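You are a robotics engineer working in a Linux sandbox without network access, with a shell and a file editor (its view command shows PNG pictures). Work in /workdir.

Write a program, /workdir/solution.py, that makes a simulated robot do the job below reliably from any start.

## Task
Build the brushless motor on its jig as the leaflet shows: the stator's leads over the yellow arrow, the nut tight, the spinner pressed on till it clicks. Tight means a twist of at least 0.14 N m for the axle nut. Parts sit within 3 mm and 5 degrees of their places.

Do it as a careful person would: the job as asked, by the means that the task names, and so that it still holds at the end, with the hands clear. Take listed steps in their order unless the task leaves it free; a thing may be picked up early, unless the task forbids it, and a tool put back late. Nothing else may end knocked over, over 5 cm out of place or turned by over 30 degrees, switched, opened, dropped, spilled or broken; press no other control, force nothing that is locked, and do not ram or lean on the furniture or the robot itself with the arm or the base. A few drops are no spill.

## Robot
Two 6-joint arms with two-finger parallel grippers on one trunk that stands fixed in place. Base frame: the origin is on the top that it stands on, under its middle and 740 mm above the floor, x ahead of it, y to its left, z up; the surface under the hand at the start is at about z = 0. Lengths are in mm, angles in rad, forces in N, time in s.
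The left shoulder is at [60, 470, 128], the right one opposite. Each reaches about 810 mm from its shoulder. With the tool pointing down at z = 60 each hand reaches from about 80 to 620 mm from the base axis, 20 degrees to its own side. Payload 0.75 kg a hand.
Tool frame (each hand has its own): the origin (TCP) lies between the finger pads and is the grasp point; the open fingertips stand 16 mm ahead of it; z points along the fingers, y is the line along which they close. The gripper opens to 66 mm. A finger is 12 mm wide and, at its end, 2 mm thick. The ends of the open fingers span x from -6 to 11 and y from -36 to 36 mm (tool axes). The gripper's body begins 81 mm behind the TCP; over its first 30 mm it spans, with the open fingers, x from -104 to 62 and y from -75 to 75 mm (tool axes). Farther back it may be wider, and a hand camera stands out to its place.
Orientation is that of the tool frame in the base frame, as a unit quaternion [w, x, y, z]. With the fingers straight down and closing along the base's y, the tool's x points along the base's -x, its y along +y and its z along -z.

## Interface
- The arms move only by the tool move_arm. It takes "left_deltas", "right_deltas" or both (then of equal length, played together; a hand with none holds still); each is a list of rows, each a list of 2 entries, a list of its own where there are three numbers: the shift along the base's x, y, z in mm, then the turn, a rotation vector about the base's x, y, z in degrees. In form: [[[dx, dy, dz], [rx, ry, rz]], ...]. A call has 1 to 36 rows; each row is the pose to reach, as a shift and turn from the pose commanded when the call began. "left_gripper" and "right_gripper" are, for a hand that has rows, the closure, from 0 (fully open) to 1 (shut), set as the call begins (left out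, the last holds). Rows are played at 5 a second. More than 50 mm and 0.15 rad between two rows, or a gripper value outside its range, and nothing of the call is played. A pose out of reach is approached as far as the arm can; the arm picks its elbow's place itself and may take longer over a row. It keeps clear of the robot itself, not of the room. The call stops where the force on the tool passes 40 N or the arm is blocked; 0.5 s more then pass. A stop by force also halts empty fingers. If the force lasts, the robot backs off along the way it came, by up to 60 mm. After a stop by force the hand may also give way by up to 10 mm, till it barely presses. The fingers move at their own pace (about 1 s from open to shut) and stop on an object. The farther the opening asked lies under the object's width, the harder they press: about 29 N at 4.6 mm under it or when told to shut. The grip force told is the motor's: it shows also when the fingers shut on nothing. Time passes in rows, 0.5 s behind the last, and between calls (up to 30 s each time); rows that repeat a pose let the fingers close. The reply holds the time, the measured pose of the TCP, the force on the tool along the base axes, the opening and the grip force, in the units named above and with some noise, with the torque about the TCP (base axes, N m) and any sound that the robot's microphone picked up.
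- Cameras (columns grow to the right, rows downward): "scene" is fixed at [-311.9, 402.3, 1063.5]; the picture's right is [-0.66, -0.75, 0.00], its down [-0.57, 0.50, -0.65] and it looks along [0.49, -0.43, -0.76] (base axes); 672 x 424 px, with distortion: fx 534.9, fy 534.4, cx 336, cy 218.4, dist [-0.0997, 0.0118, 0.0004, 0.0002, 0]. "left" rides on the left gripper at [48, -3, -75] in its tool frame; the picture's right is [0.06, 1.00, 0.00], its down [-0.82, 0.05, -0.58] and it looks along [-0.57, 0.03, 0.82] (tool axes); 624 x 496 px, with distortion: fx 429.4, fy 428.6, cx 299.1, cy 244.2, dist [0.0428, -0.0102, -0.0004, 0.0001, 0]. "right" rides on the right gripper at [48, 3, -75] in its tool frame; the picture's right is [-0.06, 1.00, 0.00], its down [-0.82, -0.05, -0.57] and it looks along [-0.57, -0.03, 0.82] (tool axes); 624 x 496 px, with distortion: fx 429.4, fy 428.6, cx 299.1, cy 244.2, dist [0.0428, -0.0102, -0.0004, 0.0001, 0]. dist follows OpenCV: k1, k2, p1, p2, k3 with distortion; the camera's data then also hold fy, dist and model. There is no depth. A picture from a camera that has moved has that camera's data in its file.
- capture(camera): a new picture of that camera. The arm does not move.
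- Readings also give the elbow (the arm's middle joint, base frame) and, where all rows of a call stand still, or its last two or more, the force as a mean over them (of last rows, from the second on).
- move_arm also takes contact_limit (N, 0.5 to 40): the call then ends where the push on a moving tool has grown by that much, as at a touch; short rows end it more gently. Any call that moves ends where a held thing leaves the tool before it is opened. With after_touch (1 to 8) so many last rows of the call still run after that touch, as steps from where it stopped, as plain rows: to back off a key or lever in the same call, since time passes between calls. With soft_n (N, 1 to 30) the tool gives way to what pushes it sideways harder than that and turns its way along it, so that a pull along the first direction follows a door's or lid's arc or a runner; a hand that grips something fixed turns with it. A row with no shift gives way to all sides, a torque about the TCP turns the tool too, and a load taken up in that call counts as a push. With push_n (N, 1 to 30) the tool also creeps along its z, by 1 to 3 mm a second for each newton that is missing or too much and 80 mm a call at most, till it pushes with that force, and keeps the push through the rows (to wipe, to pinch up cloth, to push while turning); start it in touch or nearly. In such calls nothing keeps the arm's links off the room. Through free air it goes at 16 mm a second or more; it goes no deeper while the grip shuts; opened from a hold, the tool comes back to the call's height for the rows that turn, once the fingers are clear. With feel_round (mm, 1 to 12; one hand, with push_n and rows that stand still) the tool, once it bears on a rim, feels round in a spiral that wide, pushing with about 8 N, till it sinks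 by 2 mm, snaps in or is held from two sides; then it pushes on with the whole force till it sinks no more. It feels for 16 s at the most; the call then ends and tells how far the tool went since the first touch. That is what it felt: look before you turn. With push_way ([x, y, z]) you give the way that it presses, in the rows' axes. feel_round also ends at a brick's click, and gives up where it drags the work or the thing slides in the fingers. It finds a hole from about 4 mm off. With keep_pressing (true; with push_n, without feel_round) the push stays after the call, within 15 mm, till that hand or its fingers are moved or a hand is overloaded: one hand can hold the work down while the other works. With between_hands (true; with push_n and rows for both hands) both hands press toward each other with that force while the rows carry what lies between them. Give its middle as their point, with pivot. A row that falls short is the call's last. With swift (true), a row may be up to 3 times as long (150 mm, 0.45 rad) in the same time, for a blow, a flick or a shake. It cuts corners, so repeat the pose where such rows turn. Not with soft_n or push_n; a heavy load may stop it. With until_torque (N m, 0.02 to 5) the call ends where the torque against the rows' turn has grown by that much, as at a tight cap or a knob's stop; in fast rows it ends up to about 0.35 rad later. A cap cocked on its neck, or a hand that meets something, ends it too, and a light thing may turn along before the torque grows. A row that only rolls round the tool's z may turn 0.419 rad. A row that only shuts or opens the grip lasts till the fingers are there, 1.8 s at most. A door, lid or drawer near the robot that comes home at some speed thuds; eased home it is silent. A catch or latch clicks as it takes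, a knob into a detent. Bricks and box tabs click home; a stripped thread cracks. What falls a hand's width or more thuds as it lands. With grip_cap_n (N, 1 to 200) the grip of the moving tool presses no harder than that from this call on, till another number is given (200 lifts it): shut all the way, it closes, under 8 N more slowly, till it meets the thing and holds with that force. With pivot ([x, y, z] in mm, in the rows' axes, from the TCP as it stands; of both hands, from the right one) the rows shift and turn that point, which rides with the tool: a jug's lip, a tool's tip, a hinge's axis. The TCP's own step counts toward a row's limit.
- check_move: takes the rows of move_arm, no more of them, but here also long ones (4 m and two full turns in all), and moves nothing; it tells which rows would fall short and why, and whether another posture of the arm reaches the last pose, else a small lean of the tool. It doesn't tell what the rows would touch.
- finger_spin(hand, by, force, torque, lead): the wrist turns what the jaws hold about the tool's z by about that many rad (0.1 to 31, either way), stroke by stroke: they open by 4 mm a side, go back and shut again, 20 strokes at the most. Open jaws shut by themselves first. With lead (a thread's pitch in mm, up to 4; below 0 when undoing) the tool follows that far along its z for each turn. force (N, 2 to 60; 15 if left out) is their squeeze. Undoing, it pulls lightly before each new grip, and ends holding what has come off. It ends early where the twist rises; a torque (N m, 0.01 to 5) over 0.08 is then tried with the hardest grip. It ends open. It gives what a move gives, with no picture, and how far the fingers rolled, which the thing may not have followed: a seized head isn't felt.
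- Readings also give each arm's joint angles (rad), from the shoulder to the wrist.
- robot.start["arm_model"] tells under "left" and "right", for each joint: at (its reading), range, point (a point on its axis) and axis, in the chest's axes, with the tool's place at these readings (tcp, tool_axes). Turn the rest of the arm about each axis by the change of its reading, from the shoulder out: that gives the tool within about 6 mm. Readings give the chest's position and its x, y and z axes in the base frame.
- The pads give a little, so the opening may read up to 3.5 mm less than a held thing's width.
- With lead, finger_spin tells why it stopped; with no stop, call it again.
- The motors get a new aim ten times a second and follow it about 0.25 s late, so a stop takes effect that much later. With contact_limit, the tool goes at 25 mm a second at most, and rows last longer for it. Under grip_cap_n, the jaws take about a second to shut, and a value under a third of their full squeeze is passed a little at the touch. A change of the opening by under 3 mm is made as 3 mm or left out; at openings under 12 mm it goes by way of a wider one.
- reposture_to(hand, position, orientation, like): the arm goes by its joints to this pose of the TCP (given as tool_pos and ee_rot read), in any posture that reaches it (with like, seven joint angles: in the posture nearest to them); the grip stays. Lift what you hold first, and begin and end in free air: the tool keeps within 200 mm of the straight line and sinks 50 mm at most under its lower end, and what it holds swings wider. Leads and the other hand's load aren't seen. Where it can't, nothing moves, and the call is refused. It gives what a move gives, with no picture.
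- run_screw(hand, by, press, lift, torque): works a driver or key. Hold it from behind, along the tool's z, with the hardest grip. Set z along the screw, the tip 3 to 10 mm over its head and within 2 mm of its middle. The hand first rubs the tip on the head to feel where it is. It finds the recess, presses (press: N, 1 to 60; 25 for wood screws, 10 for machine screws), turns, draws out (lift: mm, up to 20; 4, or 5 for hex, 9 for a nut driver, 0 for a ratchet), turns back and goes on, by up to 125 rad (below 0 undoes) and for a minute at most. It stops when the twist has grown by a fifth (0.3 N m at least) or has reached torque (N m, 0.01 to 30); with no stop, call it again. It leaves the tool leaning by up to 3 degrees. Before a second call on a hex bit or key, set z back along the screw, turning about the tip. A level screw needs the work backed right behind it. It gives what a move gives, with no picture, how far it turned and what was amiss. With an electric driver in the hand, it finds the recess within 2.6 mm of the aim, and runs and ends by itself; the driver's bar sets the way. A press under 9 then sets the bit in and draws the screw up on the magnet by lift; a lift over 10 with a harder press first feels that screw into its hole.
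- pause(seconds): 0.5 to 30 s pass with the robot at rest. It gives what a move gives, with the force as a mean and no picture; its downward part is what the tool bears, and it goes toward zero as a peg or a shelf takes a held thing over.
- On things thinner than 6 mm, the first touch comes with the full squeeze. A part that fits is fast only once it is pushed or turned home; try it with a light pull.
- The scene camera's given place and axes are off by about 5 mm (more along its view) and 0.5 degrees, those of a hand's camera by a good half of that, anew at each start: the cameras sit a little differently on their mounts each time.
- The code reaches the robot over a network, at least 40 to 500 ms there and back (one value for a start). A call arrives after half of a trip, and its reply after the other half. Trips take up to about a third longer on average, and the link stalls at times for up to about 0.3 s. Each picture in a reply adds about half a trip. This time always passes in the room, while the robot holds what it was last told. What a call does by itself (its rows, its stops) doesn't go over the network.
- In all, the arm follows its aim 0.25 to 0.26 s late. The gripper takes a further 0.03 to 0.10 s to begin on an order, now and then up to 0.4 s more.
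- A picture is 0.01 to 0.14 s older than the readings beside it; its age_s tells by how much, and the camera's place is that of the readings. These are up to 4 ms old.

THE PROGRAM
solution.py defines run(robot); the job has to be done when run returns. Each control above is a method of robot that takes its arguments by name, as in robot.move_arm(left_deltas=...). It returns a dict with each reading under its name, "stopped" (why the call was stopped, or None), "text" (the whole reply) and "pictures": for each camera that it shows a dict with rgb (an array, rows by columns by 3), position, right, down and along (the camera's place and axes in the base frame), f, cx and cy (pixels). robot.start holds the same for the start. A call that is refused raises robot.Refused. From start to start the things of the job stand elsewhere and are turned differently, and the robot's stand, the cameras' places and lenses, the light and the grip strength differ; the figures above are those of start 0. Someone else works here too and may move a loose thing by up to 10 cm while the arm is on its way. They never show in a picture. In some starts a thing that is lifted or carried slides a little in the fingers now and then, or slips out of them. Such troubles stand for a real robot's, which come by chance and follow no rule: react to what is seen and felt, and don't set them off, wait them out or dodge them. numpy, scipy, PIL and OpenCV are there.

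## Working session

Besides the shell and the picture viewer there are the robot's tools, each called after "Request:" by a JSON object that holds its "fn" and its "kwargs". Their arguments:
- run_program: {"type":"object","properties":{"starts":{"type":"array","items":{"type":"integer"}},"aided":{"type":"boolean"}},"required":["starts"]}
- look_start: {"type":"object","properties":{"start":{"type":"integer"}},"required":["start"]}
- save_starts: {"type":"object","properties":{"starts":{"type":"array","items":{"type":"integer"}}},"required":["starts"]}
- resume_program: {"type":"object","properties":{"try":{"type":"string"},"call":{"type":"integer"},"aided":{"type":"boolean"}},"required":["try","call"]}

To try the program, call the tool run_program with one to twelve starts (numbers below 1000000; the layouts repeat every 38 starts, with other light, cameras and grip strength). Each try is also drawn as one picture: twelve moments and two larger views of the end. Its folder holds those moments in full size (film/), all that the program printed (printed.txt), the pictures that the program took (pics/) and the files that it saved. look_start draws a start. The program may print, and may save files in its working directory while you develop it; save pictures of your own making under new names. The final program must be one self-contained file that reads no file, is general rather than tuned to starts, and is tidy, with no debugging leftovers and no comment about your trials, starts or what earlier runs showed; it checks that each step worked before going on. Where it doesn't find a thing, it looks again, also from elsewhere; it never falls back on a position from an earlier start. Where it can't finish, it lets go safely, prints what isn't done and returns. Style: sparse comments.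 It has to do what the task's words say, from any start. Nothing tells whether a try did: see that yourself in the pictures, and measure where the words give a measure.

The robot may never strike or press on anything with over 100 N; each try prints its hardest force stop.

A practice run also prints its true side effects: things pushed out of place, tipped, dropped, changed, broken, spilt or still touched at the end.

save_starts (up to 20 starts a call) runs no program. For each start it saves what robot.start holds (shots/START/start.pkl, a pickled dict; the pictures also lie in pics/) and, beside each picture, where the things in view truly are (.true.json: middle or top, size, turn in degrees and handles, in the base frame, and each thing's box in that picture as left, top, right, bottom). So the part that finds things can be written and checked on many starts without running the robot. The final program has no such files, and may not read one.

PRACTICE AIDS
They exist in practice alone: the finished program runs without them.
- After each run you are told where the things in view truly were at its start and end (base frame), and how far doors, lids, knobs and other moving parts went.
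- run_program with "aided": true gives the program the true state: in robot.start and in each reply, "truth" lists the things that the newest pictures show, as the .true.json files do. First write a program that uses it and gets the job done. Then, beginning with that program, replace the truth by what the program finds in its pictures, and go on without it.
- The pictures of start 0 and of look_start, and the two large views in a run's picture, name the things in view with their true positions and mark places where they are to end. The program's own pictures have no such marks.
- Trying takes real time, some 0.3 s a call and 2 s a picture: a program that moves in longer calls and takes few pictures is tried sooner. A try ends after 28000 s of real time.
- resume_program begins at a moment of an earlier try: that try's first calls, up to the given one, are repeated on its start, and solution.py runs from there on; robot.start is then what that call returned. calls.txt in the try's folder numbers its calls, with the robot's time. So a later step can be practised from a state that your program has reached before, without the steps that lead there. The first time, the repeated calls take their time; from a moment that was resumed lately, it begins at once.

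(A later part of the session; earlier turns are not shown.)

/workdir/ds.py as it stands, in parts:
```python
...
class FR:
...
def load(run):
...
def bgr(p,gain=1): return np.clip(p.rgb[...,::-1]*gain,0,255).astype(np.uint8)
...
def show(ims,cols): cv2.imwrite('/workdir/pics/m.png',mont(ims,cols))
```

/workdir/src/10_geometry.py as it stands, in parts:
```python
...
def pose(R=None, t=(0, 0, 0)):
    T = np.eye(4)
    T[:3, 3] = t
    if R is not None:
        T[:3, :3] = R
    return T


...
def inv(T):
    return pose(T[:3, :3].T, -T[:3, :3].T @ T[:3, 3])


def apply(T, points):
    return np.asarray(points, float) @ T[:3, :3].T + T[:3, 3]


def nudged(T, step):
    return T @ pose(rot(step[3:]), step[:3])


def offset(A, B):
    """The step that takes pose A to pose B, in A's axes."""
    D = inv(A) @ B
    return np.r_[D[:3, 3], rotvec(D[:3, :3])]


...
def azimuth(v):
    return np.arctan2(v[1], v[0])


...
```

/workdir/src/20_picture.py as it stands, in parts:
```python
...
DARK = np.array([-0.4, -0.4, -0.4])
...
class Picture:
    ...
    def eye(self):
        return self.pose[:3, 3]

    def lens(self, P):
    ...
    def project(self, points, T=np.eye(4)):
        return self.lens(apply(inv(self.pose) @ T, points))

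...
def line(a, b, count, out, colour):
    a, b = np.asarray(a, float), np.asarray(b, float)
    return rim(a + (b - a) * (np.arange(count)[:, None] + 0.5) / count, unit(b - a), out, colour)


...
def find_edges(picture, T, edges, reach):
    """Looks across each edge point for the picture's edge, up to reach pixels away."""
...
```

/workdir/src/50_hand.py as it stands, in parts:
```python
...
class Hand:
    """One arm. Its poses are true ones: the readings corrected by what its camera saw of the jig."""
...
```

```bash
cd /workdir && cat mont.py v.py tab.py && python3 tab.py | head -50 && cat > v1.py <<'E'
from ds import *
P,H,d=load('008_start9')
for i,p in enumerate(P): print(i,p.tag,p.side,round(p.width),p.eye.round(0))
ims=[bgr(p) for p in P if p.tag=='fingers']
show(ims,3)
E
python3 v1.py
```

```text
import pickle,sys,numpy as np,cv2
def mont(ims,cols):
    h=max(i.shape[0] for i in ims);w=max(i.shape[1] for i in ims)
    rows=(len(ims)+cols-1)//cols
    M=np.zeros((rows*h,cols*w,3),np.uint8)
    for k,i in enumerate(ims):
        M[k//cols*h:k//cols*h+i.shape[0],k%cols*w:k%cols*w+i.shape[1]]=i
    return M
if __name__=='__main__':
    ims=[]
    for s in range(2,11):
        d=pickle.load(open(f'shots/{s}/start.pkl','rb'))
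        ims.append(d['pictures']['scene']['rgb'][...,::-1].copy())
    cv2.imwrite('pics/m.png',mont(ims,3))
import sys,cv2,numpy as np
from mont import mont
# usage: v.py out cols scale rot180 files...
out,cols,sc,rot=sys.argv[1],int(sys.argv[2]),float(sys.argv[3]),int(sys.argv[4])
ims=[]
for f in sys.argv[5:]:
    crop=None
    if ':' in f:
        f,c=f.split(':');crop=[int(x) for x in c.split(',')]
    i=cv2.imread(f)
    if crop: i=i[crop[1]:crop[3],crop[0]:crop[2]]
    if rot: i=i[::-1,::-1]
    i=cv2.resize(i,None,fx=sc,fy=sc,interpolation=cv2.INTER_CUBIC if sc>1 else cv2.INTER_AREA)
    cv2.putText(i,f.split('/')[-1][:-4],(3,14),0,.5,(0,255,255),1)
    ims.append(i)
cv2.imwrite(out,mont(ims,cols))
import json,pickle
for s in range(38):
    T={}
    seen=[]
    for c in ['scene','left','right']:
        for t in json.load(open(f'shots/{s}/pics/000_{c}.true.json'))['things']:
            k=(t['name'],tuple(t['centre']))
            T[k]=t
    d=pickle.load(open(f'shots/{s}/start.pkl','rb'))
    print('---',s,d['left_tool_pos'],d['right_tool_pos'],d['pictures']['scene']['position'], d['chest position'])
    print('; '.join(f"{t['name'].replace('parts board','B')} {[int(x) for x in t['centre']]} y{t['yaw']:.0f}"+(f" T{t['tilt']}" if t['tilt'] else '') for k,t in T.items()))
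--- 0 [288.0, -2.4, 215.0] [377.2, -428.9, 287.6] [-311.9  402.3 1063.5] [0.1, -0.1, 128.0]
wound stator [205, 102, 9] y179; ball bearing [353, 131, 23] y-102; ball bearing [331, 28, 23] y-102; brass spacer [423, 8, 24] y-102; rotor bell [309, -390, 33] y-103; axle collar [179, -348, 22] y-65; axle nut [215, -375, 19] y170; spinner cap [476, -298, 19] y-69 T91; stator B [395, 65, 17] y-102; motor jig [330, -150, 43] y-90; rotor B [248, -365, 17] y-65; motor leaflet [619, -150, 133] y-90
--- 1 [288.0, 22.5, 259.9] [278.7, -218.2, 323.5] [-182.1  441.6  636.2] [-0.2, -0.0, 128.2]
wound stator [109, 65, 9] y-124; ball bearing [175, 86, 23] y-60; ball bearing [228, -5, 23] y-60; brass spacer [310, 42, 24] y-60; rotor bell [317, -317, 33] y-52; axle collar [266, -345, 22] y-62; axle nut [456, -87, 7] y-19; spinner cap [385, -423, 31] y-63 T91; stator B [250, 66, 17] y-60; motor jig [330, -150, 43] y-90; rotor B [335, -359, 17] y-62; motor leaflet [610, -137, 133] y-89
--- 2 [396.6, 470.5, 281.9] [294.6, -296.9, 286.0] [-42.8 605.4 892.3] [0.1, -0.0, 128.1]
wound stator [419, 135, 23] y-25 T26; ball bearing [302, 140, 23] y-109; ball bearing [268, 40, 23] y-109; brass spacer [358, 10, 24] y-109; rotor bell [199, -287, 21] y-154; axle collar [272, -282, 22] y-86; axle nut [345, -476, 7] y-159; spinner cap [444, -428, 19] y14 T91; rotor B [330, -323, 17] y-86; motor jig [330, -150, 43] y-90; motor leaflet [593, -103, 133] y-91
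--- 3 [396.6, 469.7, 294.3] [356.5, -414.6, 301.1] [-126.   583.5  842.5] [0.0, 0.1, 127.9]
wound stator [226, 51, 9] y175; ball bearing [348, 119, 23] y-106; ball bearing [320, 18, 23] y-106; brass spacer [411, -8, 24] y-106; rotor bell [278, -457, 27] y-97 T14; axle collar [296, -295, 22] y-90; axle nut [241, -341, 7] y129; spinner cap [444, -183, 19] y147 T91; rotor B [350, -340, 17] y-90; motor jig [330, -150, 43] y-90; motor leaflet [619, -150, 133] y-90
--- 4 [341.7, 87.7, 216.1] [287.3, -206.0, 320.7] [ 53.2 133.5 960.1] [0.0, 0.0, 128.1]
wound stator [274, 162, 9] y77; ball bearing [339, 106, 23] y-98; ball bearing [325, 2, 23] y-98; brass spacer [419, -11, 24] y-98; rotor bell [456, -132, 21] y-11; axle collar [253, -337, 22] y-71; axle nut [134, -159, 7] y-61; spinner cap [280, -415, 32] y105 T87; stator B [386, 44, 17] y-98; motor jig [330, -150, 43] y-90; rotor B [319, -362, 17] y-71; motor leaflet [613, -102, 133] y-89
--- 5 [396.2, 470.7, 250.6] [358.3, -460.3, 256.2] [-73.7 701.9 801.2] [-0.1, -0.1, 128.0]
wound stator [214, -98, 9] y148; ball bearing [304, 5, 23] y-99; brass spacer [398, -9, 24] y-99; rotor bell [401, -254, 33] y178; axle collar [297, -292, 22] y-93; axle nut [480, -422, 7] y-97; spinner cap [209, -274, 19] y167 T91; rotor B [349, -340, 17] y-93; motor jig [330, -150, 43] y-90
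--- 6 [287.4, 16.4, 215.4] [326.3, -359.8, 326.0] [-245.   502.5  425.8] [-0.1, -0.1, 128.0]
wound stator [319, 120, 17] y-51 T14; ball bearing [195, 143, 23] y-124; ball bearing [136, 56, 23] y-124; brass spacer [215, 3, 24] y-124; rotor bell [383, -384, 33] y-100; axle collar [330, -281, 22] y-93; axle nut [245, -272, 7] y-5; spinner cap [264, -472, 19] y24 T91; stator B [209, 67, 17] y-124; motor jig [330, -150, 43] y-90; rotor B [383, -329, 17] y-93; motor leaflet [605, -137, 133] y-91
--- 7 [287.6, 16.5, 215.3] [318.9, -329.7, 292.5] [ -90.6 -126.9  949.3] [-0.0, -0.2, 128.0]
wound stator [176, 51, 14] y-154 T16; ball bearing [259, 135, 23] y-99; ball bearing [243, 31, 23] y-99; brass spacer [337, 17, 24] y-99; rotor bell [205, -90, 21] y-9; axle collar [317, -285, 22] y-84; axle nut [421, -276, 19] y20; spinner cap [222, -214, 19] y-146 T91; stator B [305, 72, 17] y-99; motor jig [330, -150, 43] y-90; rotor B [376, -325, 17] y-84; motor leaflet [600, -150, 133] y-91
--- 8 [395.2, 470.9, 203.5] [302.6, -354.1, 345.3] [-218.4  689.2  783.8] [-0.1, -0.1, 128.0]
ball bearing [279, 88, 23] y-91; ball bearing [278, -17, 23] y-91; brass spacer [373, -18, 24] y-91; rotor bell [433, -474, 21] y-85; axle collar [323, -278, 22] y-95; axle nut [158, -179, 7] y-153; spinner cap [435, -367, 31] y-48 T91; rotor B [374, -327, 17] y-95; motor jig [330, -150, 43] y-90
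--- 9 [287.3, 20.4, 215.2] [327.5, -313.4, 253.9] [ -91.7 -172.3  918.7] [-0.0, -0.1, 128.0]
wound stator [305, 150, 18] y-77 T27; ball bearing [251, 91, 23] y-75; ball bearing [278, -10, 23] y-75; brass spacer [370, 14, 24] y-75; rotor bell [267, -388, 27] y-77 T15; axle collar [333, -338, 22] y-93; axle nut [185, -106, 7] y37; spinner cap [460, -159, 19] y95 T91; stator B [319, 52, 17] y-75; motor jig [330, -150, 43] y-90; rotor B [386, -385, 17] y-93; motor leaflet [612, -136, 133] y-92
--- 10 [288.5, -7.2, 215.6] [309.9, -404.2, 292.6] [ -36.4 -175.8  970.5] [-0.1, -0.1, 128.0]
wound stator [305, 163, 9] y-76; ball bearing [268, 99, 23] y-97; ball bearing [256, -6, 23] y-97; brass spacer [350, -17, 24] y-97; rotor bell [465, -337, 21] y93; axle collar [284, -283, 22] y-89; axle nut [339, -481, 7] y173; spinner cap [447, -152, 19] y-173 T91; stator B [316, 37, 17] y-97; motor jig [330, -150, 43] y-90; rotor B [339, -327, 17] y-89; motor leaflet [619, -150, 133] y-90
--- 11 [289.0, -6.5, 214.5] [344.6, -478.8, 259.9] [ 108.8 -396.9  966.2] [-0.1, -0.1, 127.9]
wound stator [216, -142, 9] y-73; ball bearing [261, 91, 23] y-72; ball bearing [293, -9, 23] y-72; brass spacer [383, 19, 24] y-72; rotor bell [200, -379, 21] y63; axle collar [322, -337, 22] y-95; axle nut [400, -254, 7] y-173; spinner cap [294, -505, 19] y61 T91; stator B [330, 55, 17] y-72; motor jig [330, -150, 43] y-90; rotor B [373, -386, 17] y-95; motor leaflet [610, -203, 133] y-91
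--- 12 [395.3, 469.4, 203.1] [318.4, -412.9, 342.3] [-151.5  542.8  978. ] [-0.1, -0.0, 128.1]
wound stator [180, -51, 9] y126; ball bearing [292, 117, 23] y-102; ball bearing [271, 14, 23] y-102; brass spacer [363, -6, 24] y-102; rotor bell [377, -482, 21] y-117; axle collar [317, -320, 22] y-85; axle nut [59, -256, 7] y119; spinner cap [424, -115, 19] y32 T91; rotor B [376, -360, 17] y-85; motor jig [330, -150, 43] y-90; motor leaflet [599, -194, 133] y-88
--- 13 [287.5, 20.1, 215.1] [336.4, -247.4, 256.1] [ 54.5 312.7 866.1] [-0.0, -0.1, 128.0]
wound stator [146, 32, 9] y46; ball bearing [222, 93, 23] y-95; ball bearing [214, -12, 23] y-95; brass spacer [308, -20, 24] y-95; rotor bell [198, -250, 21] y-166; axle collar [290, -280, 22] y-91; axle nut [467, -89, 7] y-27; spinner cap [417, -481, 19] y127 T91; stator B [273, 33, 17] y-95; rotor B [345, -325, 17] y-91; motor jig [330, -150, 43] y-90; motor leaflet [617, -237, 133] y-90
--- 14 [394.9, 469.8, 203.1] [299.7, -394.0, 317.5] [-297.2  602.9  820.3] [0.3, 0.2, 128.1]
wound stator [120, -155, 9] y-112; ball bearing [157, 43, 23] y-71; ball bearing [192, -56, 23] y-71; brass spacer [282, -25, 24] y-71; rotor bell [361, -219, 21] y30; axle collar [240, -382, 22] y-83; axle nut [141, -240, 7] y-27; spinner cap [192, -480, 20] y-158 T123; rotor B [300, -420, 17] y-83; motor jig [230, -200, 43] y-90; motor leaflet [519, -200, 133] y-90
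--- 15 [288.2, -1.8, 215.7] [384.1, -434.0, 239.1] [-33.7 174.4 838.6] [-0.1, 0.2, 127.9]
wound stator [395, 37, 21] y171; ball bearing [266, 57, 23] y-79; ball bearing [286, -46, 23] y-79; brass spacer [379, -29, 24] y-79; rotor bell [210, -420, 21] y-178; axle collar [295, -345, 22] y-90; axle nut [541, -391, 7] y88; spinner cap [324, -523, 19] y-103 T91; stator B [330, 13, 17] y-79; rotor B [350, -390, 17] y-90; motor jig [330, -200, 43] y-90; motor leaflet [585, -141, 133] y-96
--- 16 [395.3, 469.9, 203.2] [342.3, -405.1, 317.2] [-113.7  559.4 1001.6] [0.0, 0.0, 127.9]
wound stator [105, 39, 9] y32; ball bearing [154, 116, 23] y-78; ball bearing [175, 13, 23] y-78; brass spacer [268, 32, 24] y-78; rotor bell [151, -268, 21] y84; axle collar [245, -295, 22] y-90; axle nut [453, -389, 7] y-172; spinner cap [378, -92, 19] y-101 T91; rotor B [300, -340, 17] y-90; motor jig [280, -150, 43] y-90; motor leaflet [560, -92, 133] y-90
--- 17 [395.2, 471.0, 203.6] [318.0, -398.3, 339.7] [-319.9 -451.7  864.6] [0.0, 0.1, 128.0]
wound stator [292, 188, 9] y-129; ball bearing [147, 96, 23] y-83; ball bearing [160, -8, 23] y-83; brass spacer [254, 4, 24] y-83; rotor bell [106, -211, 21] y-14; axle collar [210, -288, 22] y-92; axle nut [135, -321, 7] y-164; spinner cap [330, -111, 19] y-116 T91; rotor B [264, -335, 17] y-92; motor leaflet [514, -190, 133] y-89; motor jig [230, -150, 43] y-90
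--- 18 [394.8, 470.6, 203.0] [336.8, -379.7, 331.9] [-653.3  767.7  897.4] [0.0, -0.1, 128.0]
wound stator [223, 74, 9] y154; ball bearing [202, -19, 23] y-87; ball bearing [208, -124, 23] y-87; brass spacer [302, -118, 24] y-87; rotor bell [161, -239, 21] y23; axle collar [277, -374, 22] y-91; axle nut [346, -382, 19] y-17; spinner cap [237, -573, 19] y-51 T91; rotor B [331, -420, 17] y-91; motor leaflet [546, -290, 133] y-90; motor jig [280, -250, 43] y-90
--- 19 [288.3, -5.6, 215.0] [333.4, -415.5, 279.9] [ 108.6 -182.   990.2] [-0.1, 0.0, 128.1]
wound stator [270, 92, 9] y88; ball bearing [319, 34, 23] y-84; ball bearing [329, -71, 23] y-84; brass spacer [424, -62, 24] y-84; rotor bell [224, -417, 27] y-101 T14; axle collar [293, -363, 22] y-93; axle nut [343, -405, 19] y131; spinner cap [204, -213, 19] y58 T91; stator B [379, -16, 17] y-84; rotor B [345, -411, 17] y-93; motor jig [330, -200, 43] y-90; motor leaflet [597, -196, 133] y-90
--- 20 [396.0, 469.7, 245.4] [371.9, -378.3, 251.0] [-482.3  787.4 1062. ] [0.1, -0.0, 128.1]
wound stator [103, 65, 9] y3; ball bearing [228, 129, 23] y-98; ball bearing [214, 25, 23] y-98; brass spacer [308, 11, 24] y-98; rotor bell [328, -293, 33] y46; axle collar [255, -312, 22] y-91; axle nut [354, -225, 7] y-23; spinner cap [231, -391, 31] y-154 T91; rotor B [309, -359, 17] y-91; motor leaflet [519, -150, 133] y-90; motor jig [230, -150, 43] y-90
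--- 21 [288.1, -4.9, 215.0] [321.4, -488.6, 259.1] [-249.4  242.3  736.2] [-0.0, -0.0, 127.9]
wound stator [188, 78, 9] y-100; ball bearing [311, 130, 23] y-88; ball bearing [314, 25, 23] y-88; brass spacer [409, 28, 24] y-88; rotor bell [207, -363, 21] y-85; axle collar [294, -279, 22] y-90; axle nut [393, -455, 7] y-74; spinner cap [331, -400, 30] y85 T90; stator B [368, 77, 17] y-88; motor jig [330, -150, 43] y-90; rotor B [349, -324, 17] y-90; motor leaflet [592, -131, 133] y-88
--- 22 [287.9, -8.7, 215.5] [324.6, -385.7, 244.7] [-77.9  -8.2 666.3] [0.1, -0.0, 127.9]
wound stator [440, -94, 9] y-114; ball bearing [309, 125, 23] y-103; ball bearing [286, 23, 23] y-103; brass spacer [378, 2, 24] y-103; rotor bell [349, -405, 33] y-47; axle collar [289, -323, 22] y-97; axle nut [581, -378, 7] y-18; spinner cap [458, -373, 19] y74 T91; stator B [350, 59, 17] y-103; rotor B [338, -375, 17] y-97; motor jig [330, -150, 43] y-90; motor leaflet [604, -117, 133] y-89
--- 23 [395.2, 470.5, 203.5] [273.2, -317.0, 313.8] [-202.7  740.1 1206.1] [0.1, 0.1, 127.9]
wound stator [423, 143, 9] y98; ball bearing [311, 42, 23] y-73; ball bearing [341, -59, 23] y-73; brass spacer [432, -31, 24] y-73; rotor bell [442, -504, 33] y-106; axle collar [349, -367, 22] y-94; axle nut [242, -364, 7] y-23; spinner cap [198, -226, 19] y53 T91; motor jig [330, -200, 43] y-90; rotor B [400, -415, 17] y-94; motor leaflet [619, -200, 133] y-90
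--- 24 [395.2, 471.2, 202.9] [293.0, -298.7, 341.4] [-254.5  629.8  759.6] [0.0, 0.1, 128.0]
wound stator [416, 78, 9] y23; ball bearing [237, 81, 23] y-89; ball bearing [238, -24, 23] y-89; brass spacer [333, -23, 24] y-89; rotor bell [150, -49, 21] y11; axle collar [223, -278, 22] y-98; axle nut [181, -350, 19] y95; spinner cap [340, -336, 31] y81 T95; rotor B [272, -330, 17] y-98; motor jig [280, -150, 43] y-90; motor leaflet [569, -150, 133] y-90
0 cal right 66 [ 237. -241.  303.]
1 cal right 66 [ 305. -168.  230.]
2 cal right 66 [ 379. -253.  196.]
3 cal right 66 [ 408. -149.  218.]
4 cal right 66 [ 249. -234.  198.]
5 cal right 66 [ 223. -107.  199.]
6 cal right 66 [329. -71. 217.]
7 cal right 66 [ 253. -163.  283.]
8 cal right 66 [ 255. -230.  191.]
9 rotor bell right 66 [ 237. -393.  224.]
10 rotor bell right 66 [ 184. -416.  154.]
11 rotor bell right 66 [ 264. -505.  148.]
12 axle collar right 66 [ 301. -345.  218.]
13 axle collar right 66 [ 253. -371.  147.]
14 axle collar right 66 [ 336. -454.  144.]
15 axle nut right 66 [ 168. -132.  202.]
16 axle nut right 66 [ 154. -184.  131.]
17 axle nut right 66 [ 271. -184.  130.]
18 spinner cap right 66 [ 518. -245.  158.]
19 spinner cap right 66 [ 425. -277.  147.]
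20 survey right 66 [ 425. -277.  238.]
21 survey right 66 [ 425. -277.  238.]
22 survey right 66 [ 208. -389.  388.]
23 cal left 66 [324.  68. 298.]
24 cal left 66 [223.  68. 215.]
25 wound stator left 66 [280. 171. 218.]
26 wound stator left 66 [248. 219. 141.]
27 wound stator left 66 [192. 111. 142.]
28 ball bearing left 66 [234. 117. 222.]
29 ball bearing left 66 [210. 169. 146.]
30 ball bearing left 66 [134.  73. 147.]
31 ball bearing left 66 [241.  68. 145.]
32 ball bearing left 66 [161. -24. 146.]
33 brass spacer left 66 [322.  82. 147.]
34 brass spacer left 66 [257. -18. 147.]
35 survey left 66 [258. -20. 239.]
36 survey left 66 [258. -20. 239.]
37 fingers left 66 [220. 290. 156.]
38 fingers left 43 [220. 290. 156.]
39 fingers left 25 [220. 290. 156.]
40 fingers left 15 [220. 290. 156.]
41 fingers left 0 [220. 290. 156.]Exception ignored on flushing sys.stdout:
BrokenPipeError: [Errno 32] Broken pipe
```

View /workdir/pics/m.png

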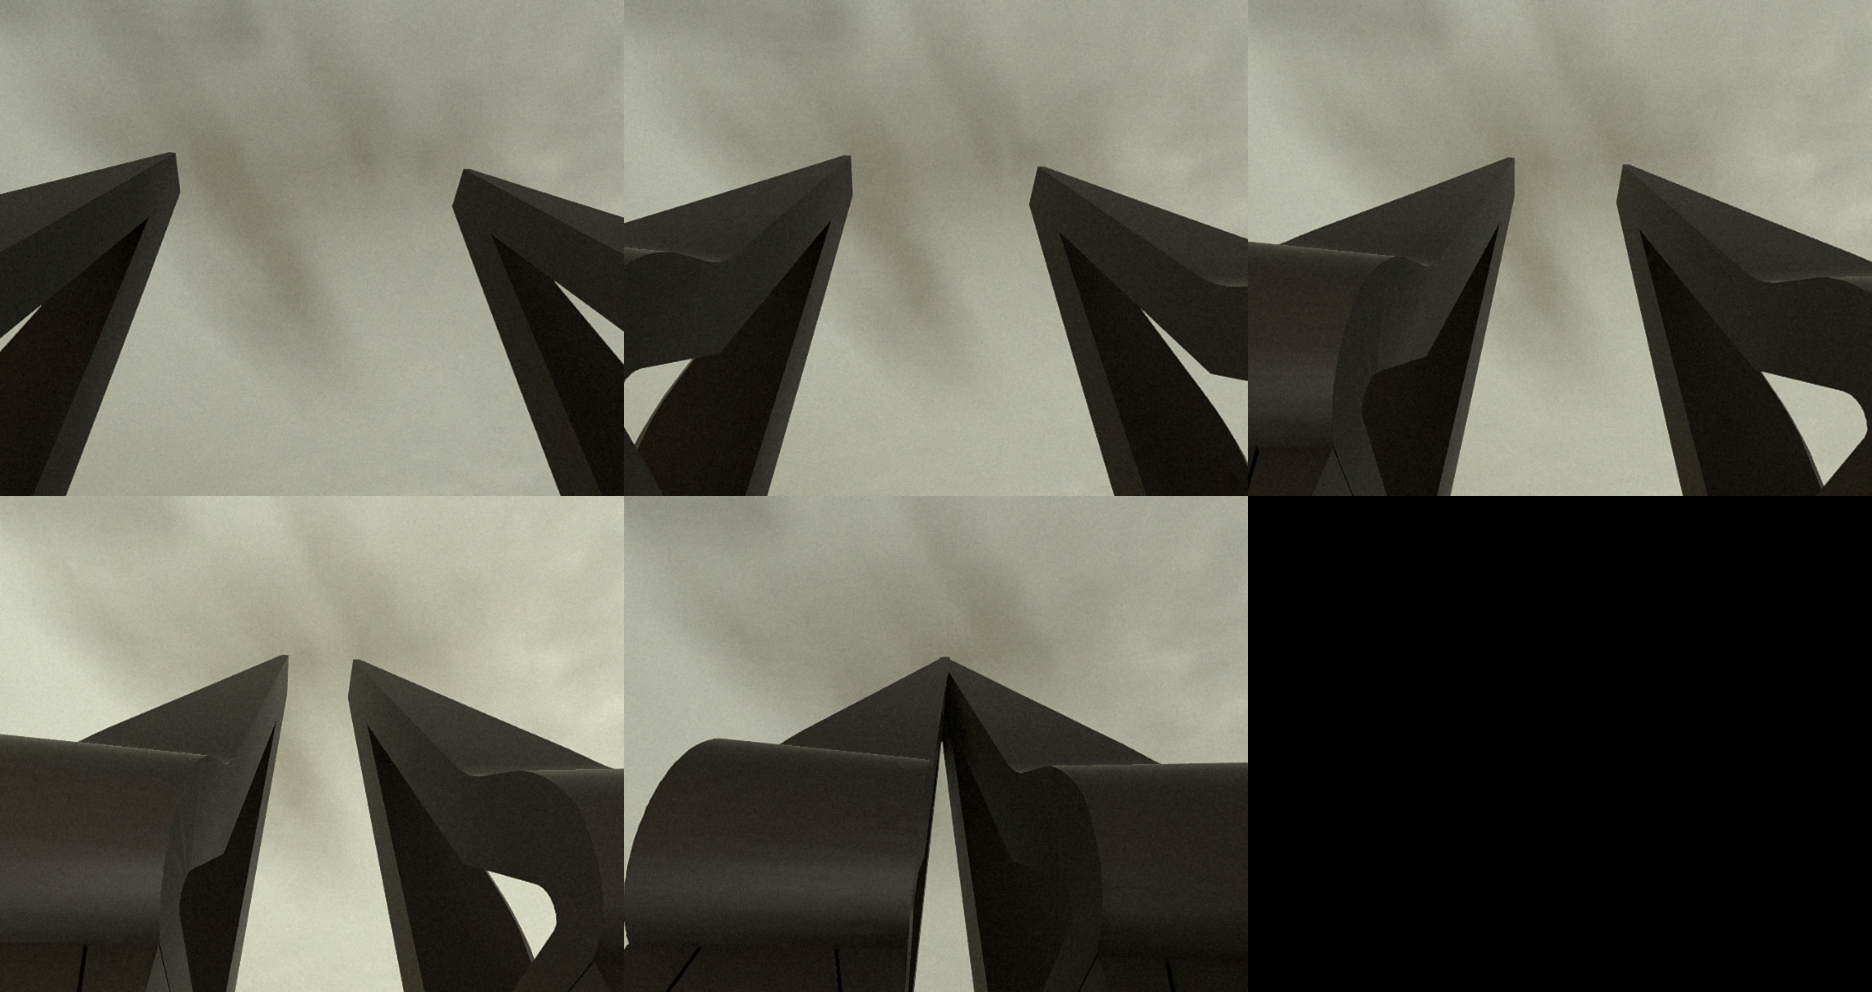

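```bash
cd /workdir && cat > f1.py <<'E'
from ds import *
import json
# groups of pictures with the same seat
G=[]
for run in ['008_start1','008_start2','008_start7','008_start9']:
    P,H,d=load(run); g=[]
    for p in P:
        if p.tag=='fingers' and p.width>10: p.pose=p.hand.seat.copy(); g.append(p)
    G.append(g)
for s in range(38):
    d=pickle.load(open(f'shots/{s}/start.pkl','rb'))
    for side in('left','right'):
        h=Hand(FR(d),side); p=Picture(d['pictures'][side]); p.pose=h.seat.copy(); p.width=66.; G.append([p])
print(G[4][0].pose,G[6][0].pose)
def shape(par,w):
    a,b,k,m,n,t,g=par; E=[]
    for s in(-1,1):
        y=s*(w/2+g)
        E.append(line((a-1.5,y,16),(-b+1.5,y,16),6,-s*Y,DARK))
        E.append(line((-b-k*2,y,14),(-b-k*50,y,-34),14,-s*Y-X,DARK))
        E.append(line((a+m*1.5,y+s*(t+n*1.5),14.5),(a+m*14,y+s*(t+n*14),2),10,X+Z,DARK))
    return np.concatenate(E)
par=np.array([6,6,.19,.4,.6,2,0]); S=np.zeros((len(G),6)); pri=np.array([3,3,6,.005,.005,.005])
# coarse
for it,reach in enumerate([25,15,8,4,3,2]):
    obs=[]
    for gi,g in enumerate(G):
        for p in g:
            T=inv(nudged(p.pose,S[gi])); q=Picture.__new__(Picture); q.__dict__.update(p.__dict__); q.pose=np.eye(4)
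            f,n,good,vis=find_edges(q,T,shape(par,p.width),reach); obs.append((gi,p,f,n,good))
    def res(x,only=None):
        r=[]
        for gi,p,f,n,good in obs:
            if only is not None and gi!=only: continue
            s=x if only is not None else x[7:].reshape(-1,6)[gi]
            u=p.lens(apply(inv(nudged(p.pose,s*pri)),shape(par if only is not None else x[:7],p.width)[:,0]))
            r.append((((u-f)*n).sum(1))[good]/.5)
        return np.concatenate(r+[x if only is not None else x[7:]]+([] if only is not None else [(x[:7]-[6,6,.19,.4,.6,2,0])/[1,1,1,.05,1,.5,.5]]))
    from scipy.sparse import lil_matrix
    x0=np.r_[par,(S/pri).ravel()]; N=len(res(x0)); sp=lil_matrix((N,len(x0))); i=0
    for gi,p,f,n,good in obs:
        k=good.sum(); sp[i:i+k,:7]=1; sp[i:i+k,7+6*gi:13+6*gi]=1; i+=k
    for k in range(6*len(G)): sp[i+k,7+k]=1
    for k in range(7): sp[N-7+k,k]=1
    o=least_squares(res,x0,jac_sparsity=sp,loss='soft_l1',f_scale=max(1.5,reach/2),max_nfev=25)
    par=o.x[:7]; S=o.x[7:].reshape(-1,6)*pri
    print(reach,par.round(3),np.median(abs(o.fun[:i]))*.5,S.mean(0)*[1,1,1,1e3,1e3,1e3],S.std(0)*[1,1,1,1e3,1e3,1e3])
for i,run in enumerate(['008_start1','008_start2','008_start7','008_start9']):
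    P,H,d=load(run); print(S[i]*[1,1,1,1e3,1e3,1e3],H['left'].flaws[12:18]*[1,1,1,1e3,1e3,1e3])
    k=4+2*int(run[-1]); print('   ',S[k]*[1,1,1,1e3,1e3,1e3]); print('  R',S[k+1]*[1,1,1,1e3,1e3,1e3],H['right'].flaws[12:18]*[1,1,1,1e3,1e3,1e3])
E
time python3 f1.py
```

```text
[[  0.06  -0.82  -0.58  46.85]
 [  1.     0.05   0.03  -1.91]
 [  0.    -0.58   0.82 -75.88]
 [  0.     0.     0.     1.  ]] [[  0.06  -0.82  -0.57  46.84]
 [  1.     0.05   0.04  -1.96]
 [ -0.    -0.57   0.82 -75.86]
 [  0.     0.     0.     1.  ]]
25 [7.67 2.54 0.19 0.04 2.21 7.   1.43] 0.7275132462473115 [ 0.    1.22 -3.09  1.07 -0.71  0.63] [ 3.45  4.62  3.55 53.86 37.09  5.74]
15 [ 7.37  2.84  0.17 -0.71  7.08 -8.31  1.61] 0.4500766207845613 [ 0.36  1.26 -4.36 -5.03 -3.72  0.07] [ 3.5   4.22  3.52 46.29 33.6   9.7 ]
8 [ 8.06  3.06  0.17 -0.68  2.19  1.84  1.46] 0.2608214299240086 [ 0.35  1.13 -3.79 -6.9  -3.75  0.28] [ 3.03  4.18  3.54 45.56 26.81  6.22]
4 [ 9.24  3.    0.17  0.04  0.62 -0.52  1.13] 0.11419991864635125 [ 0.25  0.91 -2.75 -7.19 -2.84 -0.18] [ 3.25  4.03  3.55 43.01 28.81  5.59]
3 [7.71 2.71 0.17 0.26 0.27 1.27 0.91] 0.11722727834740132 [ 0.22  0.55 -2.2  -7.7  -2.55 -0.23] [ 3.25  3.86  3.53 41.97 28.86  5.77]
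2 [7.8  2.65 0.17 0.23 0.32 1.09 0.78] 0.08266079941541969 [ 0.18  0.42 -1.83 -8.06 -2.21 -0.35] [ 3.18  3.78  3.52 40.29 27.98  5.8 ]
[ 2.11  3.28 -2.09 26.03  2.63 -3.46] [ 0.86  1.17 -0.85 -2.6  -0.96  0.08]
    [ 1.73  0.51 -2.16 -2.45  5.81 -2.58]
  R [ 0.2  -0.5   4.08 -6.52  2.11  9.59] [ 0.16 -2.06  4.76 -4.21  1.36  1.59]
[-1.25  2.41 -4.58 33.12  5.4  -4.  ] [-0.4  -0.86 -5.18 -2.22 -4.14 -2.5 ]
    [ 0.17  0.03 -4.64  9.03 -7.52 -6.58]
  R [ 1.3   2.47 -0.83 -6.99 11.89  4.31] [  3.04  -0.45   0.96 -12.7   -0.46  -1.3 ]
[-1.    1.61  3.73 16.84  4.92  0.2 ] [ 0.39 -0.67 -0.52  0.45 -0.58  1.94]
    [ 0.43 -0.77  3.56 -9.59 -9.1  -3.66]
  R [ 0.28  5.3  -5.78 -3.7  10.97  4.25] [ 1.67  2.83 -3.21 -7.71  2.49  1.35]
[-3.99  1.23 -3.07 35.17 -2.25  1.59] [-1.32 -1.64 -1.82  0.58  0.85 -0.56]
    [ -2.4   -1.39  -3.46   7.28 -16.57  -1.35]
  R [-1.18  1.86  0.46 -0.53  2.8   0.42] [-0.11 -0.57  0.55 -5.39 -1.   -0.43]
real	0m37.964s
user	0m37.103s
sys	0m0.991s
```

```bash
cd /workdir && cat > f2.py <<'E'
from ds import *
ims=[]
for s in range(0,16):
    d=pickle.load(open(f'shots/{s}/start.pkl','rb'))
    for side in('left','right'):
        h=Hand(FR(d),side); p=Picture(d['pictures'][side]); p.pose=h.seat.copy()
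        if s==0 and side=='left': s0=h.seat
        if s==0 and side=='right': s1=h.seat
        print(s,side,h.seat[:3,3],offset(s0 if side=='left' else s1,h.seat)[3:]*1000,p.focal,p.centre,h.width)
        pts=p.project(np.array([[x,y,16] for x in(-6,6) for y in(-33,33)]))
        if s<6:
            im=bgr(p).copy()
            for u in pts: cv2.circle(im,tuple(np.round(u).astype(int).tolist()),2,(0,255,0),-1)
            ims.append(im[100:330])
show(ims,2)
E
python3 f2.py
```

```text
0 left [ 46.85  -1.91 -75.88] [0. 0. 0.] [429.4 428.6] [299.1 244.2] 66.1
0 right [ 47.8    2.54 -75.15] [0. 0. 0.] [429.4 428.6] [299.1 244.2] 66.1
1 left [ 46.84  -1.96 -75.86] [3.03 3.96 0.93] [429.4 428.6] [299.1 244.2] 66.1
1 right [ 47.9    2.5  -75.24] [-0.13  1.34 -0.97] [429.4 428.6] [299.1 244.2] 66.1
2 left [ 46.97  -3.95 -76.04] [1.37 2.03 2.08] [429.4 428.6] [299.1 244.2] 66.1
2 right [ 47.84   3.19 -74.85] [-1.73 -1.09 -2.31] [429.4 428.6] [299.1 244.2] 66.1
3 left [ 48.12  -1.53 -76.24] [1.52 4.5  0.89] [429.4 428.6] [299.1 244.2] 65.9
3 right [ 47.45   2.49 -74.95] [-0.82  1.63 -0.05] [429.4 428.6] [299.1 244.2] 65.9
4 left [ 48.3   -1.73 -75.95] [0.9  2.02 1.9 ] [429.4 428.6] [299.1 244.2] 65.9
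4 right [ 47.19   2.59 -74.96] [-0.34  0.84  1.27] [429.4 428.6] [299.1 244.2] 65.9
5 left [ 46.57  -2.41 -75.66] [0.4  2.34 1.75] [429.4 428.6] [299.1 244.2] 66.0
5 right [ 48.     2.4  -74.93] [-0.9   1.21 -1.01] [429.4 428.6] [299.1 244.2] 66.0
6 left [ 48.69  -2.57 -76.16] [2.42 1.29 1.06] [429.4 428.6] [299.1 244.2] 66.0
6 right [ 47.16   2.85 -75.35] [ 0.45  0.78 -0.19] [429.4 428.6] [299.1 244.2] 66.0
7 left [ 47.73  -3.96 -76.29] [3.92 0.65 1.5 ] [429.4 428.6] [299.1 244.2] 66.0
7 right [ 47.74   3.24 -74.95] [ 0.77 -0.07 -0.38] [429.4 428.6] [299.1 244.2] 66.0
8 left [ 47.97  -3.51 -75.84] [1.37 1.53 2.79] [429.4 428.6] [299.1 244.2] 66.0
8 right [ 47.51   2.85 -75.24] [ 0.69  2.63 -0.83] [429.4 428.6] [299.1 244.2] 66.0
9 left [ 45.79  -3.05 -76.39] [ 1.36  2.55 -0.39] [429.4 428.6] [299.1 244.2] 66.0
9 right [ 48.35   3.24 -75.14] [-0.68  0.23 -2.54] [429.4 428.6] [299.1 244.2] 66.0
10 left [ 49.29  -3.23 -76.16] [1.13 0.96 1.93] [429.4 428.6] [299.1 244.2] 65.9
10 right [ 47.     2.74 -75.06] [ 1.37 -1.25  0.79] [429.4 428.6] [299.1 244.2] 65.9
11 left [ 48.95  -2.82 -76.37] [3.16 1.37 1.1 ] [429.4 428.6] [299.1 244.2] 66.0
11 right [ 47.11   3.06 -75.05] [-1.4   0.58 -0.77] [429.4 428.6] [299.1 244.2] 66.0
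12 left [ 47.72  -4.25 -75.95] [0.49 2.71 3.95] [429.4 428.6] [299.1 244.2] 66.1
12 right [ 47.59   3.44 -74.84] [-0.18  1.41  0.92] [429.4 428.6] [299.1 244.2] 66.1
13 left [ 47.99  -4.12 -76.1 ] [1.58 0.35 1.22] [429.4 428.6] [299.1 244.2] 66.0
13 right [ 47.39   3.13 -75.17] [-1.05 -0.27 -0.74] [429.4 428.6] [299.1 244.2] 66.0
14 left [ 48.4   -3.88 -75.85] [1.27 0.52 2.72] [429.4 428.6] [299.1 244.2] 65.9
14 right [ 47.2    3.45 -75.25] [-0.23  0.13  0.01] [429.4 428.6] [299.1 244.2] 65.9
15 left [ 46.43  -3.61 -76.08] [2.99 2.68 0.49] [429.4 428.6] [299.1 244.2] 65.9
15 right [ 48.19   3.09 -75.14] [-0.22  0.56 -0.27] [429.4 428.6] [299.1 244.2] 65.9
```

View /workdir/pics/m.png

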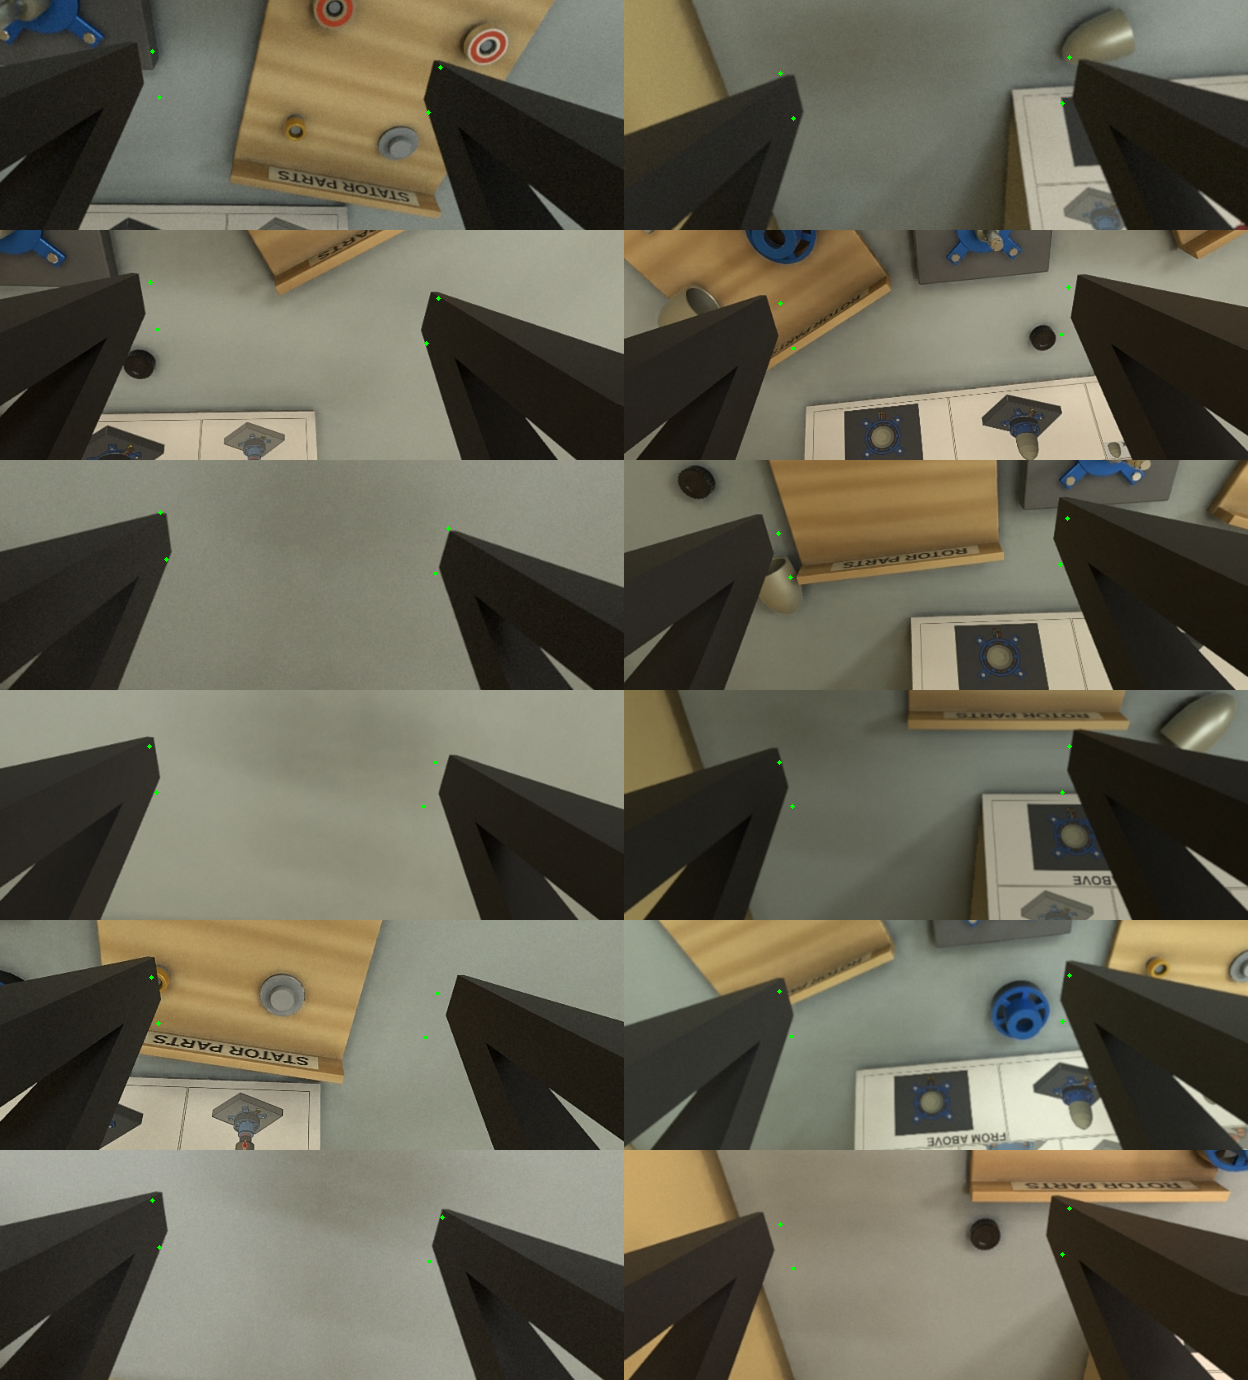

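```bash
cd /workdir && cat > f3.py <<'E'
from ds import *
for run in ['008_start9','008_start1']:
  P,H,d=load(run)
  for p in P[::2]:
    o=d['log'][p.n-1][3]; w,*xyz=o[p.side+'_ee_rot']; read=pose(Rotation.from_quat([*xyz,w]).as_matrix(),o[p.side+'_tool_pos'])
    print(p.side,p.tag[:6],(inv(read)@p.told)[:3,3],offset(p.hand.seat,inv(read)@p.told)[3:]*1e3,'base',p.told[:3,3]-apply(read,[47.6,3 if p.side=='right' else -3,-75]),read[:3,3].round(),round(azimuth(-read[:3,0]),2))
print(o.keys()); print({k:v for k,v in o['pictures']['left'].items() if k!='rgb'})
E
python3 f3.py
```

```text
Traceback (most recent call last):
  File "/workdir/f3.py", line 5, in <module>
    o=d['log'][p.n-1][3]; w,*xyz=o[p.side+'_ee_rot']; read=pose(Rotation.from_quat([*xyz,w]).as_matrix(),o[p.side+'_tool_pos'])
                                 ~^^^^^^^^^^^^^^^^^^
KeyError: 'right_ee_rot'
```

```bash
cd /workdir && cat > f3.py <<'E'
from ds import *
for run in ['008_start9','008_start1']:
  P,H,d=load(run)
  for p in P[::2]:
    o=[l[3] for l in d['log'][:p.n] if p.side+'_ee_rot' in l[3]][-1]; w,*xyz=o[p.side+'_ee_rot']; read=pose(Rotation.from_quat([*xyz,w]).as_matrix(),o[p.side+'_tool_pos'])
    print(p.side,p.tag[:6],(inv(read)@p.told)[:3,3],offset(p.hand.seat,inv(read)@p.told)[3:]*1e3,'base',p.told[:3,3]-apply(read,[47.6,3 if p.side=='right' else -3,-75]),read[:3,3].round(),round(azimuth(-read[:3,0]),2))
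o=d['log'][p.n-1][3]
print(o.keys()); print({k:v for k,v in o['pictures']['left'].items() if k!='rgb'})
E
python3 f3.py
```

```text
right cal [ 47.33   3.47 -74.81] [-1.14 -0.77  0.04] base [-0.2   0.48 -0.23] [ 265. -217.  224.] 0.87
right cal [ 47.23   3.23 -74.87] [ 0.03 -0.06  1.8 ] base [-0.39  0.21 -0.13] [ 358. -215.  121.] 2.08
right cal [ 47.84   3.29 -74.98] [-0.85 -1.37  0.09] base [-0.37  0.   -0.01] [ 284. -202.  124.] 0.87
right cal [ 47.49   2.27 -75.08] [-0.3   0.64  1.2 ] base [-0.7  -0.23  0.06] [ 333. -106.  134.] -1.42
right cal [ 48.06   3.28 -74.96] [-3.41  1.43  0.06] base [-0.51 -0.18 -0.02] [ 288. -199.  117.] 0.88
right rotor  [ 48.02   3.23 -74.73] [-0.65  0.02  1.15] base [-0.49  0.05 -0.25] [ 229. -403.   81.] 0.39
right axle c [ 48.34   3.26 -74.65] [-2.32  0.02  0.71] base [-0.85 -0.13  0.04] [ 313. -345.  133.] 0.45
right axle c [ 47.58   3.62 -74.91] [-0.41 -2.61  1.36] base [-0.62 -0.04 -0.06] [ 332. -397.   78.] 1.67
right axle n [ 47.98   3.02 -75.26] [-0.51  0.65  0.85] base [-0.13 -0.34  0.27] [ 175. -144.   57.] 1.26
right spinne [ 47.31   3.03 -74.96] [-0.36 -0.03  0.94] base [-0.2   0.2  -0.04] [ 489. -211.   84.] 2.25
right survey [ 47.5    3.24 -75.3 ] [-0.38  0.5  -0.15] base [-0.21  0.11  0.32] [ 441. -223.  170.] 1.34
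right survey [ 48.17   3.37 -74.59] [-0.11  0.15  1.03] base [-0.77  0.01 -0.19] [ 230. -383.  306.] 0.47
left cal [ 46.82  -1.59 -75.89] [-0.58  1.11  2.99] base [1.55 0.07 0.99] [258.  10. 159.] -1.18
left wound  [ 46.64  -1.58 -76.04] [-2.23  1.59  1.76] base [1.78 0.1  0.92] [283. 183.  66.] -0.93
left ball b [ 47.29  -1.56 -76.46] [-1.01 -0.39  1.33] base [ 1.8  -0.16  1.01] [243. 111. 136.] -1.17
left ball b [ 46.01  -3.18 -76.  ] [-2.08 -1.02  3.09] base [ 1.49 -0.05  1.15] [198.  87.  80.] 0.08
left ball b [ 46.08  -2.92 -76.12] [-2.17 -1.58  1.21] base [1.41 0.15 1.25] [225. -12.  79.] 0.04
left brass  [ 45.86  -3.29 -76.17] [-0.22 -0.25  1.93] base [1.65 0.05 1.33] [319.   2.  81.] 0.2
left survey [ 45.66  -3.14 -76.7 ] [-0.84 -0.53  2.03] base [1.75 0.22 1.9 ] [320.  -1. 172.] 0.18
left finger [ 46.87  -4.   -76.2 ] [-1.38 -1.    0.37] base [ 1.25 -0.09  1.19] [258. 326.  82.] 0.81
left finger [ 46.94  -4.07 -76.19] [-1.37 -0.33  0.7 ] base [ 1.25 -0.19  1.19] [257. 326.  82.] 0.81
right cal [ 47.84   2.62 -74.29] [-1.82  4.17 -3.96] base [ 0.05 -0.51 -0.66] [ 261. -219.  219.] 0.87
right cal [ 47.7    2.78 -74.88] [-2.42 -0.55 -2.66] base [ 0.24  0.02 -0.13] [ 363. -216.  127.] 2.12
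right cal [ 48.2    3.41 -75.32] [-0.92 -0.39  3.5 ] base [-0.7  -0.21  0.33] [ 288. -207.  128.] 0.91
right cal [ 47.18   2.77 -75.17] [ 2.18 -2.52 -0.76] base [-0.15 -0.47  0.11] [ 334. -107.  136.] -1.38
right cal [ 48.15   2.73 -74.61] [-2.72  1.88 -2.79] base [-0.12 -0.62 -0.35] [ 292. -202.  120.] 0.92
right rotor  [ 48.16   2.51 -74.85] [-4.65  0.29  1.44] base [-0.19 -0.73 -0.11] [ 284. -341.   89.] 0.6
right axle c [ 47.86   2.76 -74.69] [-2.53  1.06  2.38] base [-0.17 -0.41 -0.14] [ 252. -359.  138.] 0.59
right axle c [ 47.74   2.48 -75.24] [-3.43 -0.59 -2.39] base [ 0.55 -0.03  0.19] [ 274. -410.   81.] 1.81
right axle n [ 48.13   3.82 -75.16] [-3.12 -2.08  4.02] base [-0.9  -0.39  0.12] [ 439. -156.   68.] 1.4
right spinne [ 48.15   2.47 -74.83] [-1.77  0.62  1.38] base [-0.44 -0.64 -0.12] [ 344. -430.   86.] 0.21
right survey [ 47.89   3.14 -75.71] [-3.89  1.13  0.18] base [-0.16 -0.32  0.69] [ 366. -482.  169.] 1.39
right survey [ 47.92   2.83 -75.15] [-2.41  1.09 -1.29] base [-0.14 -0.26  0.26] [ 237. -384.  303.] 0.5
left cal [ 47.87  -1.89 -75.81] [ 1.47 -1.05  0.22] base [0.82 0.92 0.67] [244.  -3. 161.] -1.15
left wound  [ 48.03  -2.05 -76.07] [ 1.52 -1.05  0.23] base [0.81 0.64 1.08] [161.  35. 135.] -1.28
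left ball b [ 48.54  -1.66 -75.5 ] [ 1.68 -2.46  0.15] base [1.07 1.02 0.86] [156.  98. 127.] -1.25
left ball b [ 47.66  -1.73 -75.8 ] [ 1.09 -1.41 -0.38] base [1.11 0.62 0.81] [148. 110.  72.] -1.12
left ball b [ 47.48  -1.82 -76.17] [0.23 0.09 2.27] base [0.7  0.93 1.19] [184.  -1.  72.] -0.61
left brass  [ 48.27  -1.7  -75.78] [ 1.42 -1.46  2.56] base [0.76 1.26 0.76] [278.  69.  74.] -1.02
left survey [ 46.49  -1.84 -76.61] [-1.52 -1.11  1.75] base [0.67 1.43 1.63] [244.  15. 171.] 0.18
left finger [ 46.42  -2.81 -75.72] [-3.16 -0.36  2.39] base [0.63 1.03 0.7 ] [251. 324.  75.] 0.83
left finger [ 46.54  -2.43 -75.97] [-4.27 -2.22  1.6 ] base [0.26 1.21 0.92] [251. 324.  74.] 0.83
left finger [ 46.53  -2.81 -76.18] [-3.89  1.54  1.24] base [0.54 0.97 1.15] [250. 324.  74.] 0.83
dict_keys(['stopped', 'text', 'taken', 'truth', 'pictures'])
{'position': array([218.2, 291.3, 151. ]), 'right': array([-0.78,  0.63, -0.05]), 'down': array([0.49, 0.66, 0.56]), 'along': array([ 0.39,  0.41, -0.82]), 'f': 429.4, 'cx': 299.1, 'cy': 244.2, 'fy': 428.6, 'dist': array([ 0.04, -0.01, -0.  ,  0.  ,  0.  ]), 'model': 'radial', 'age_s': 0.025}
```

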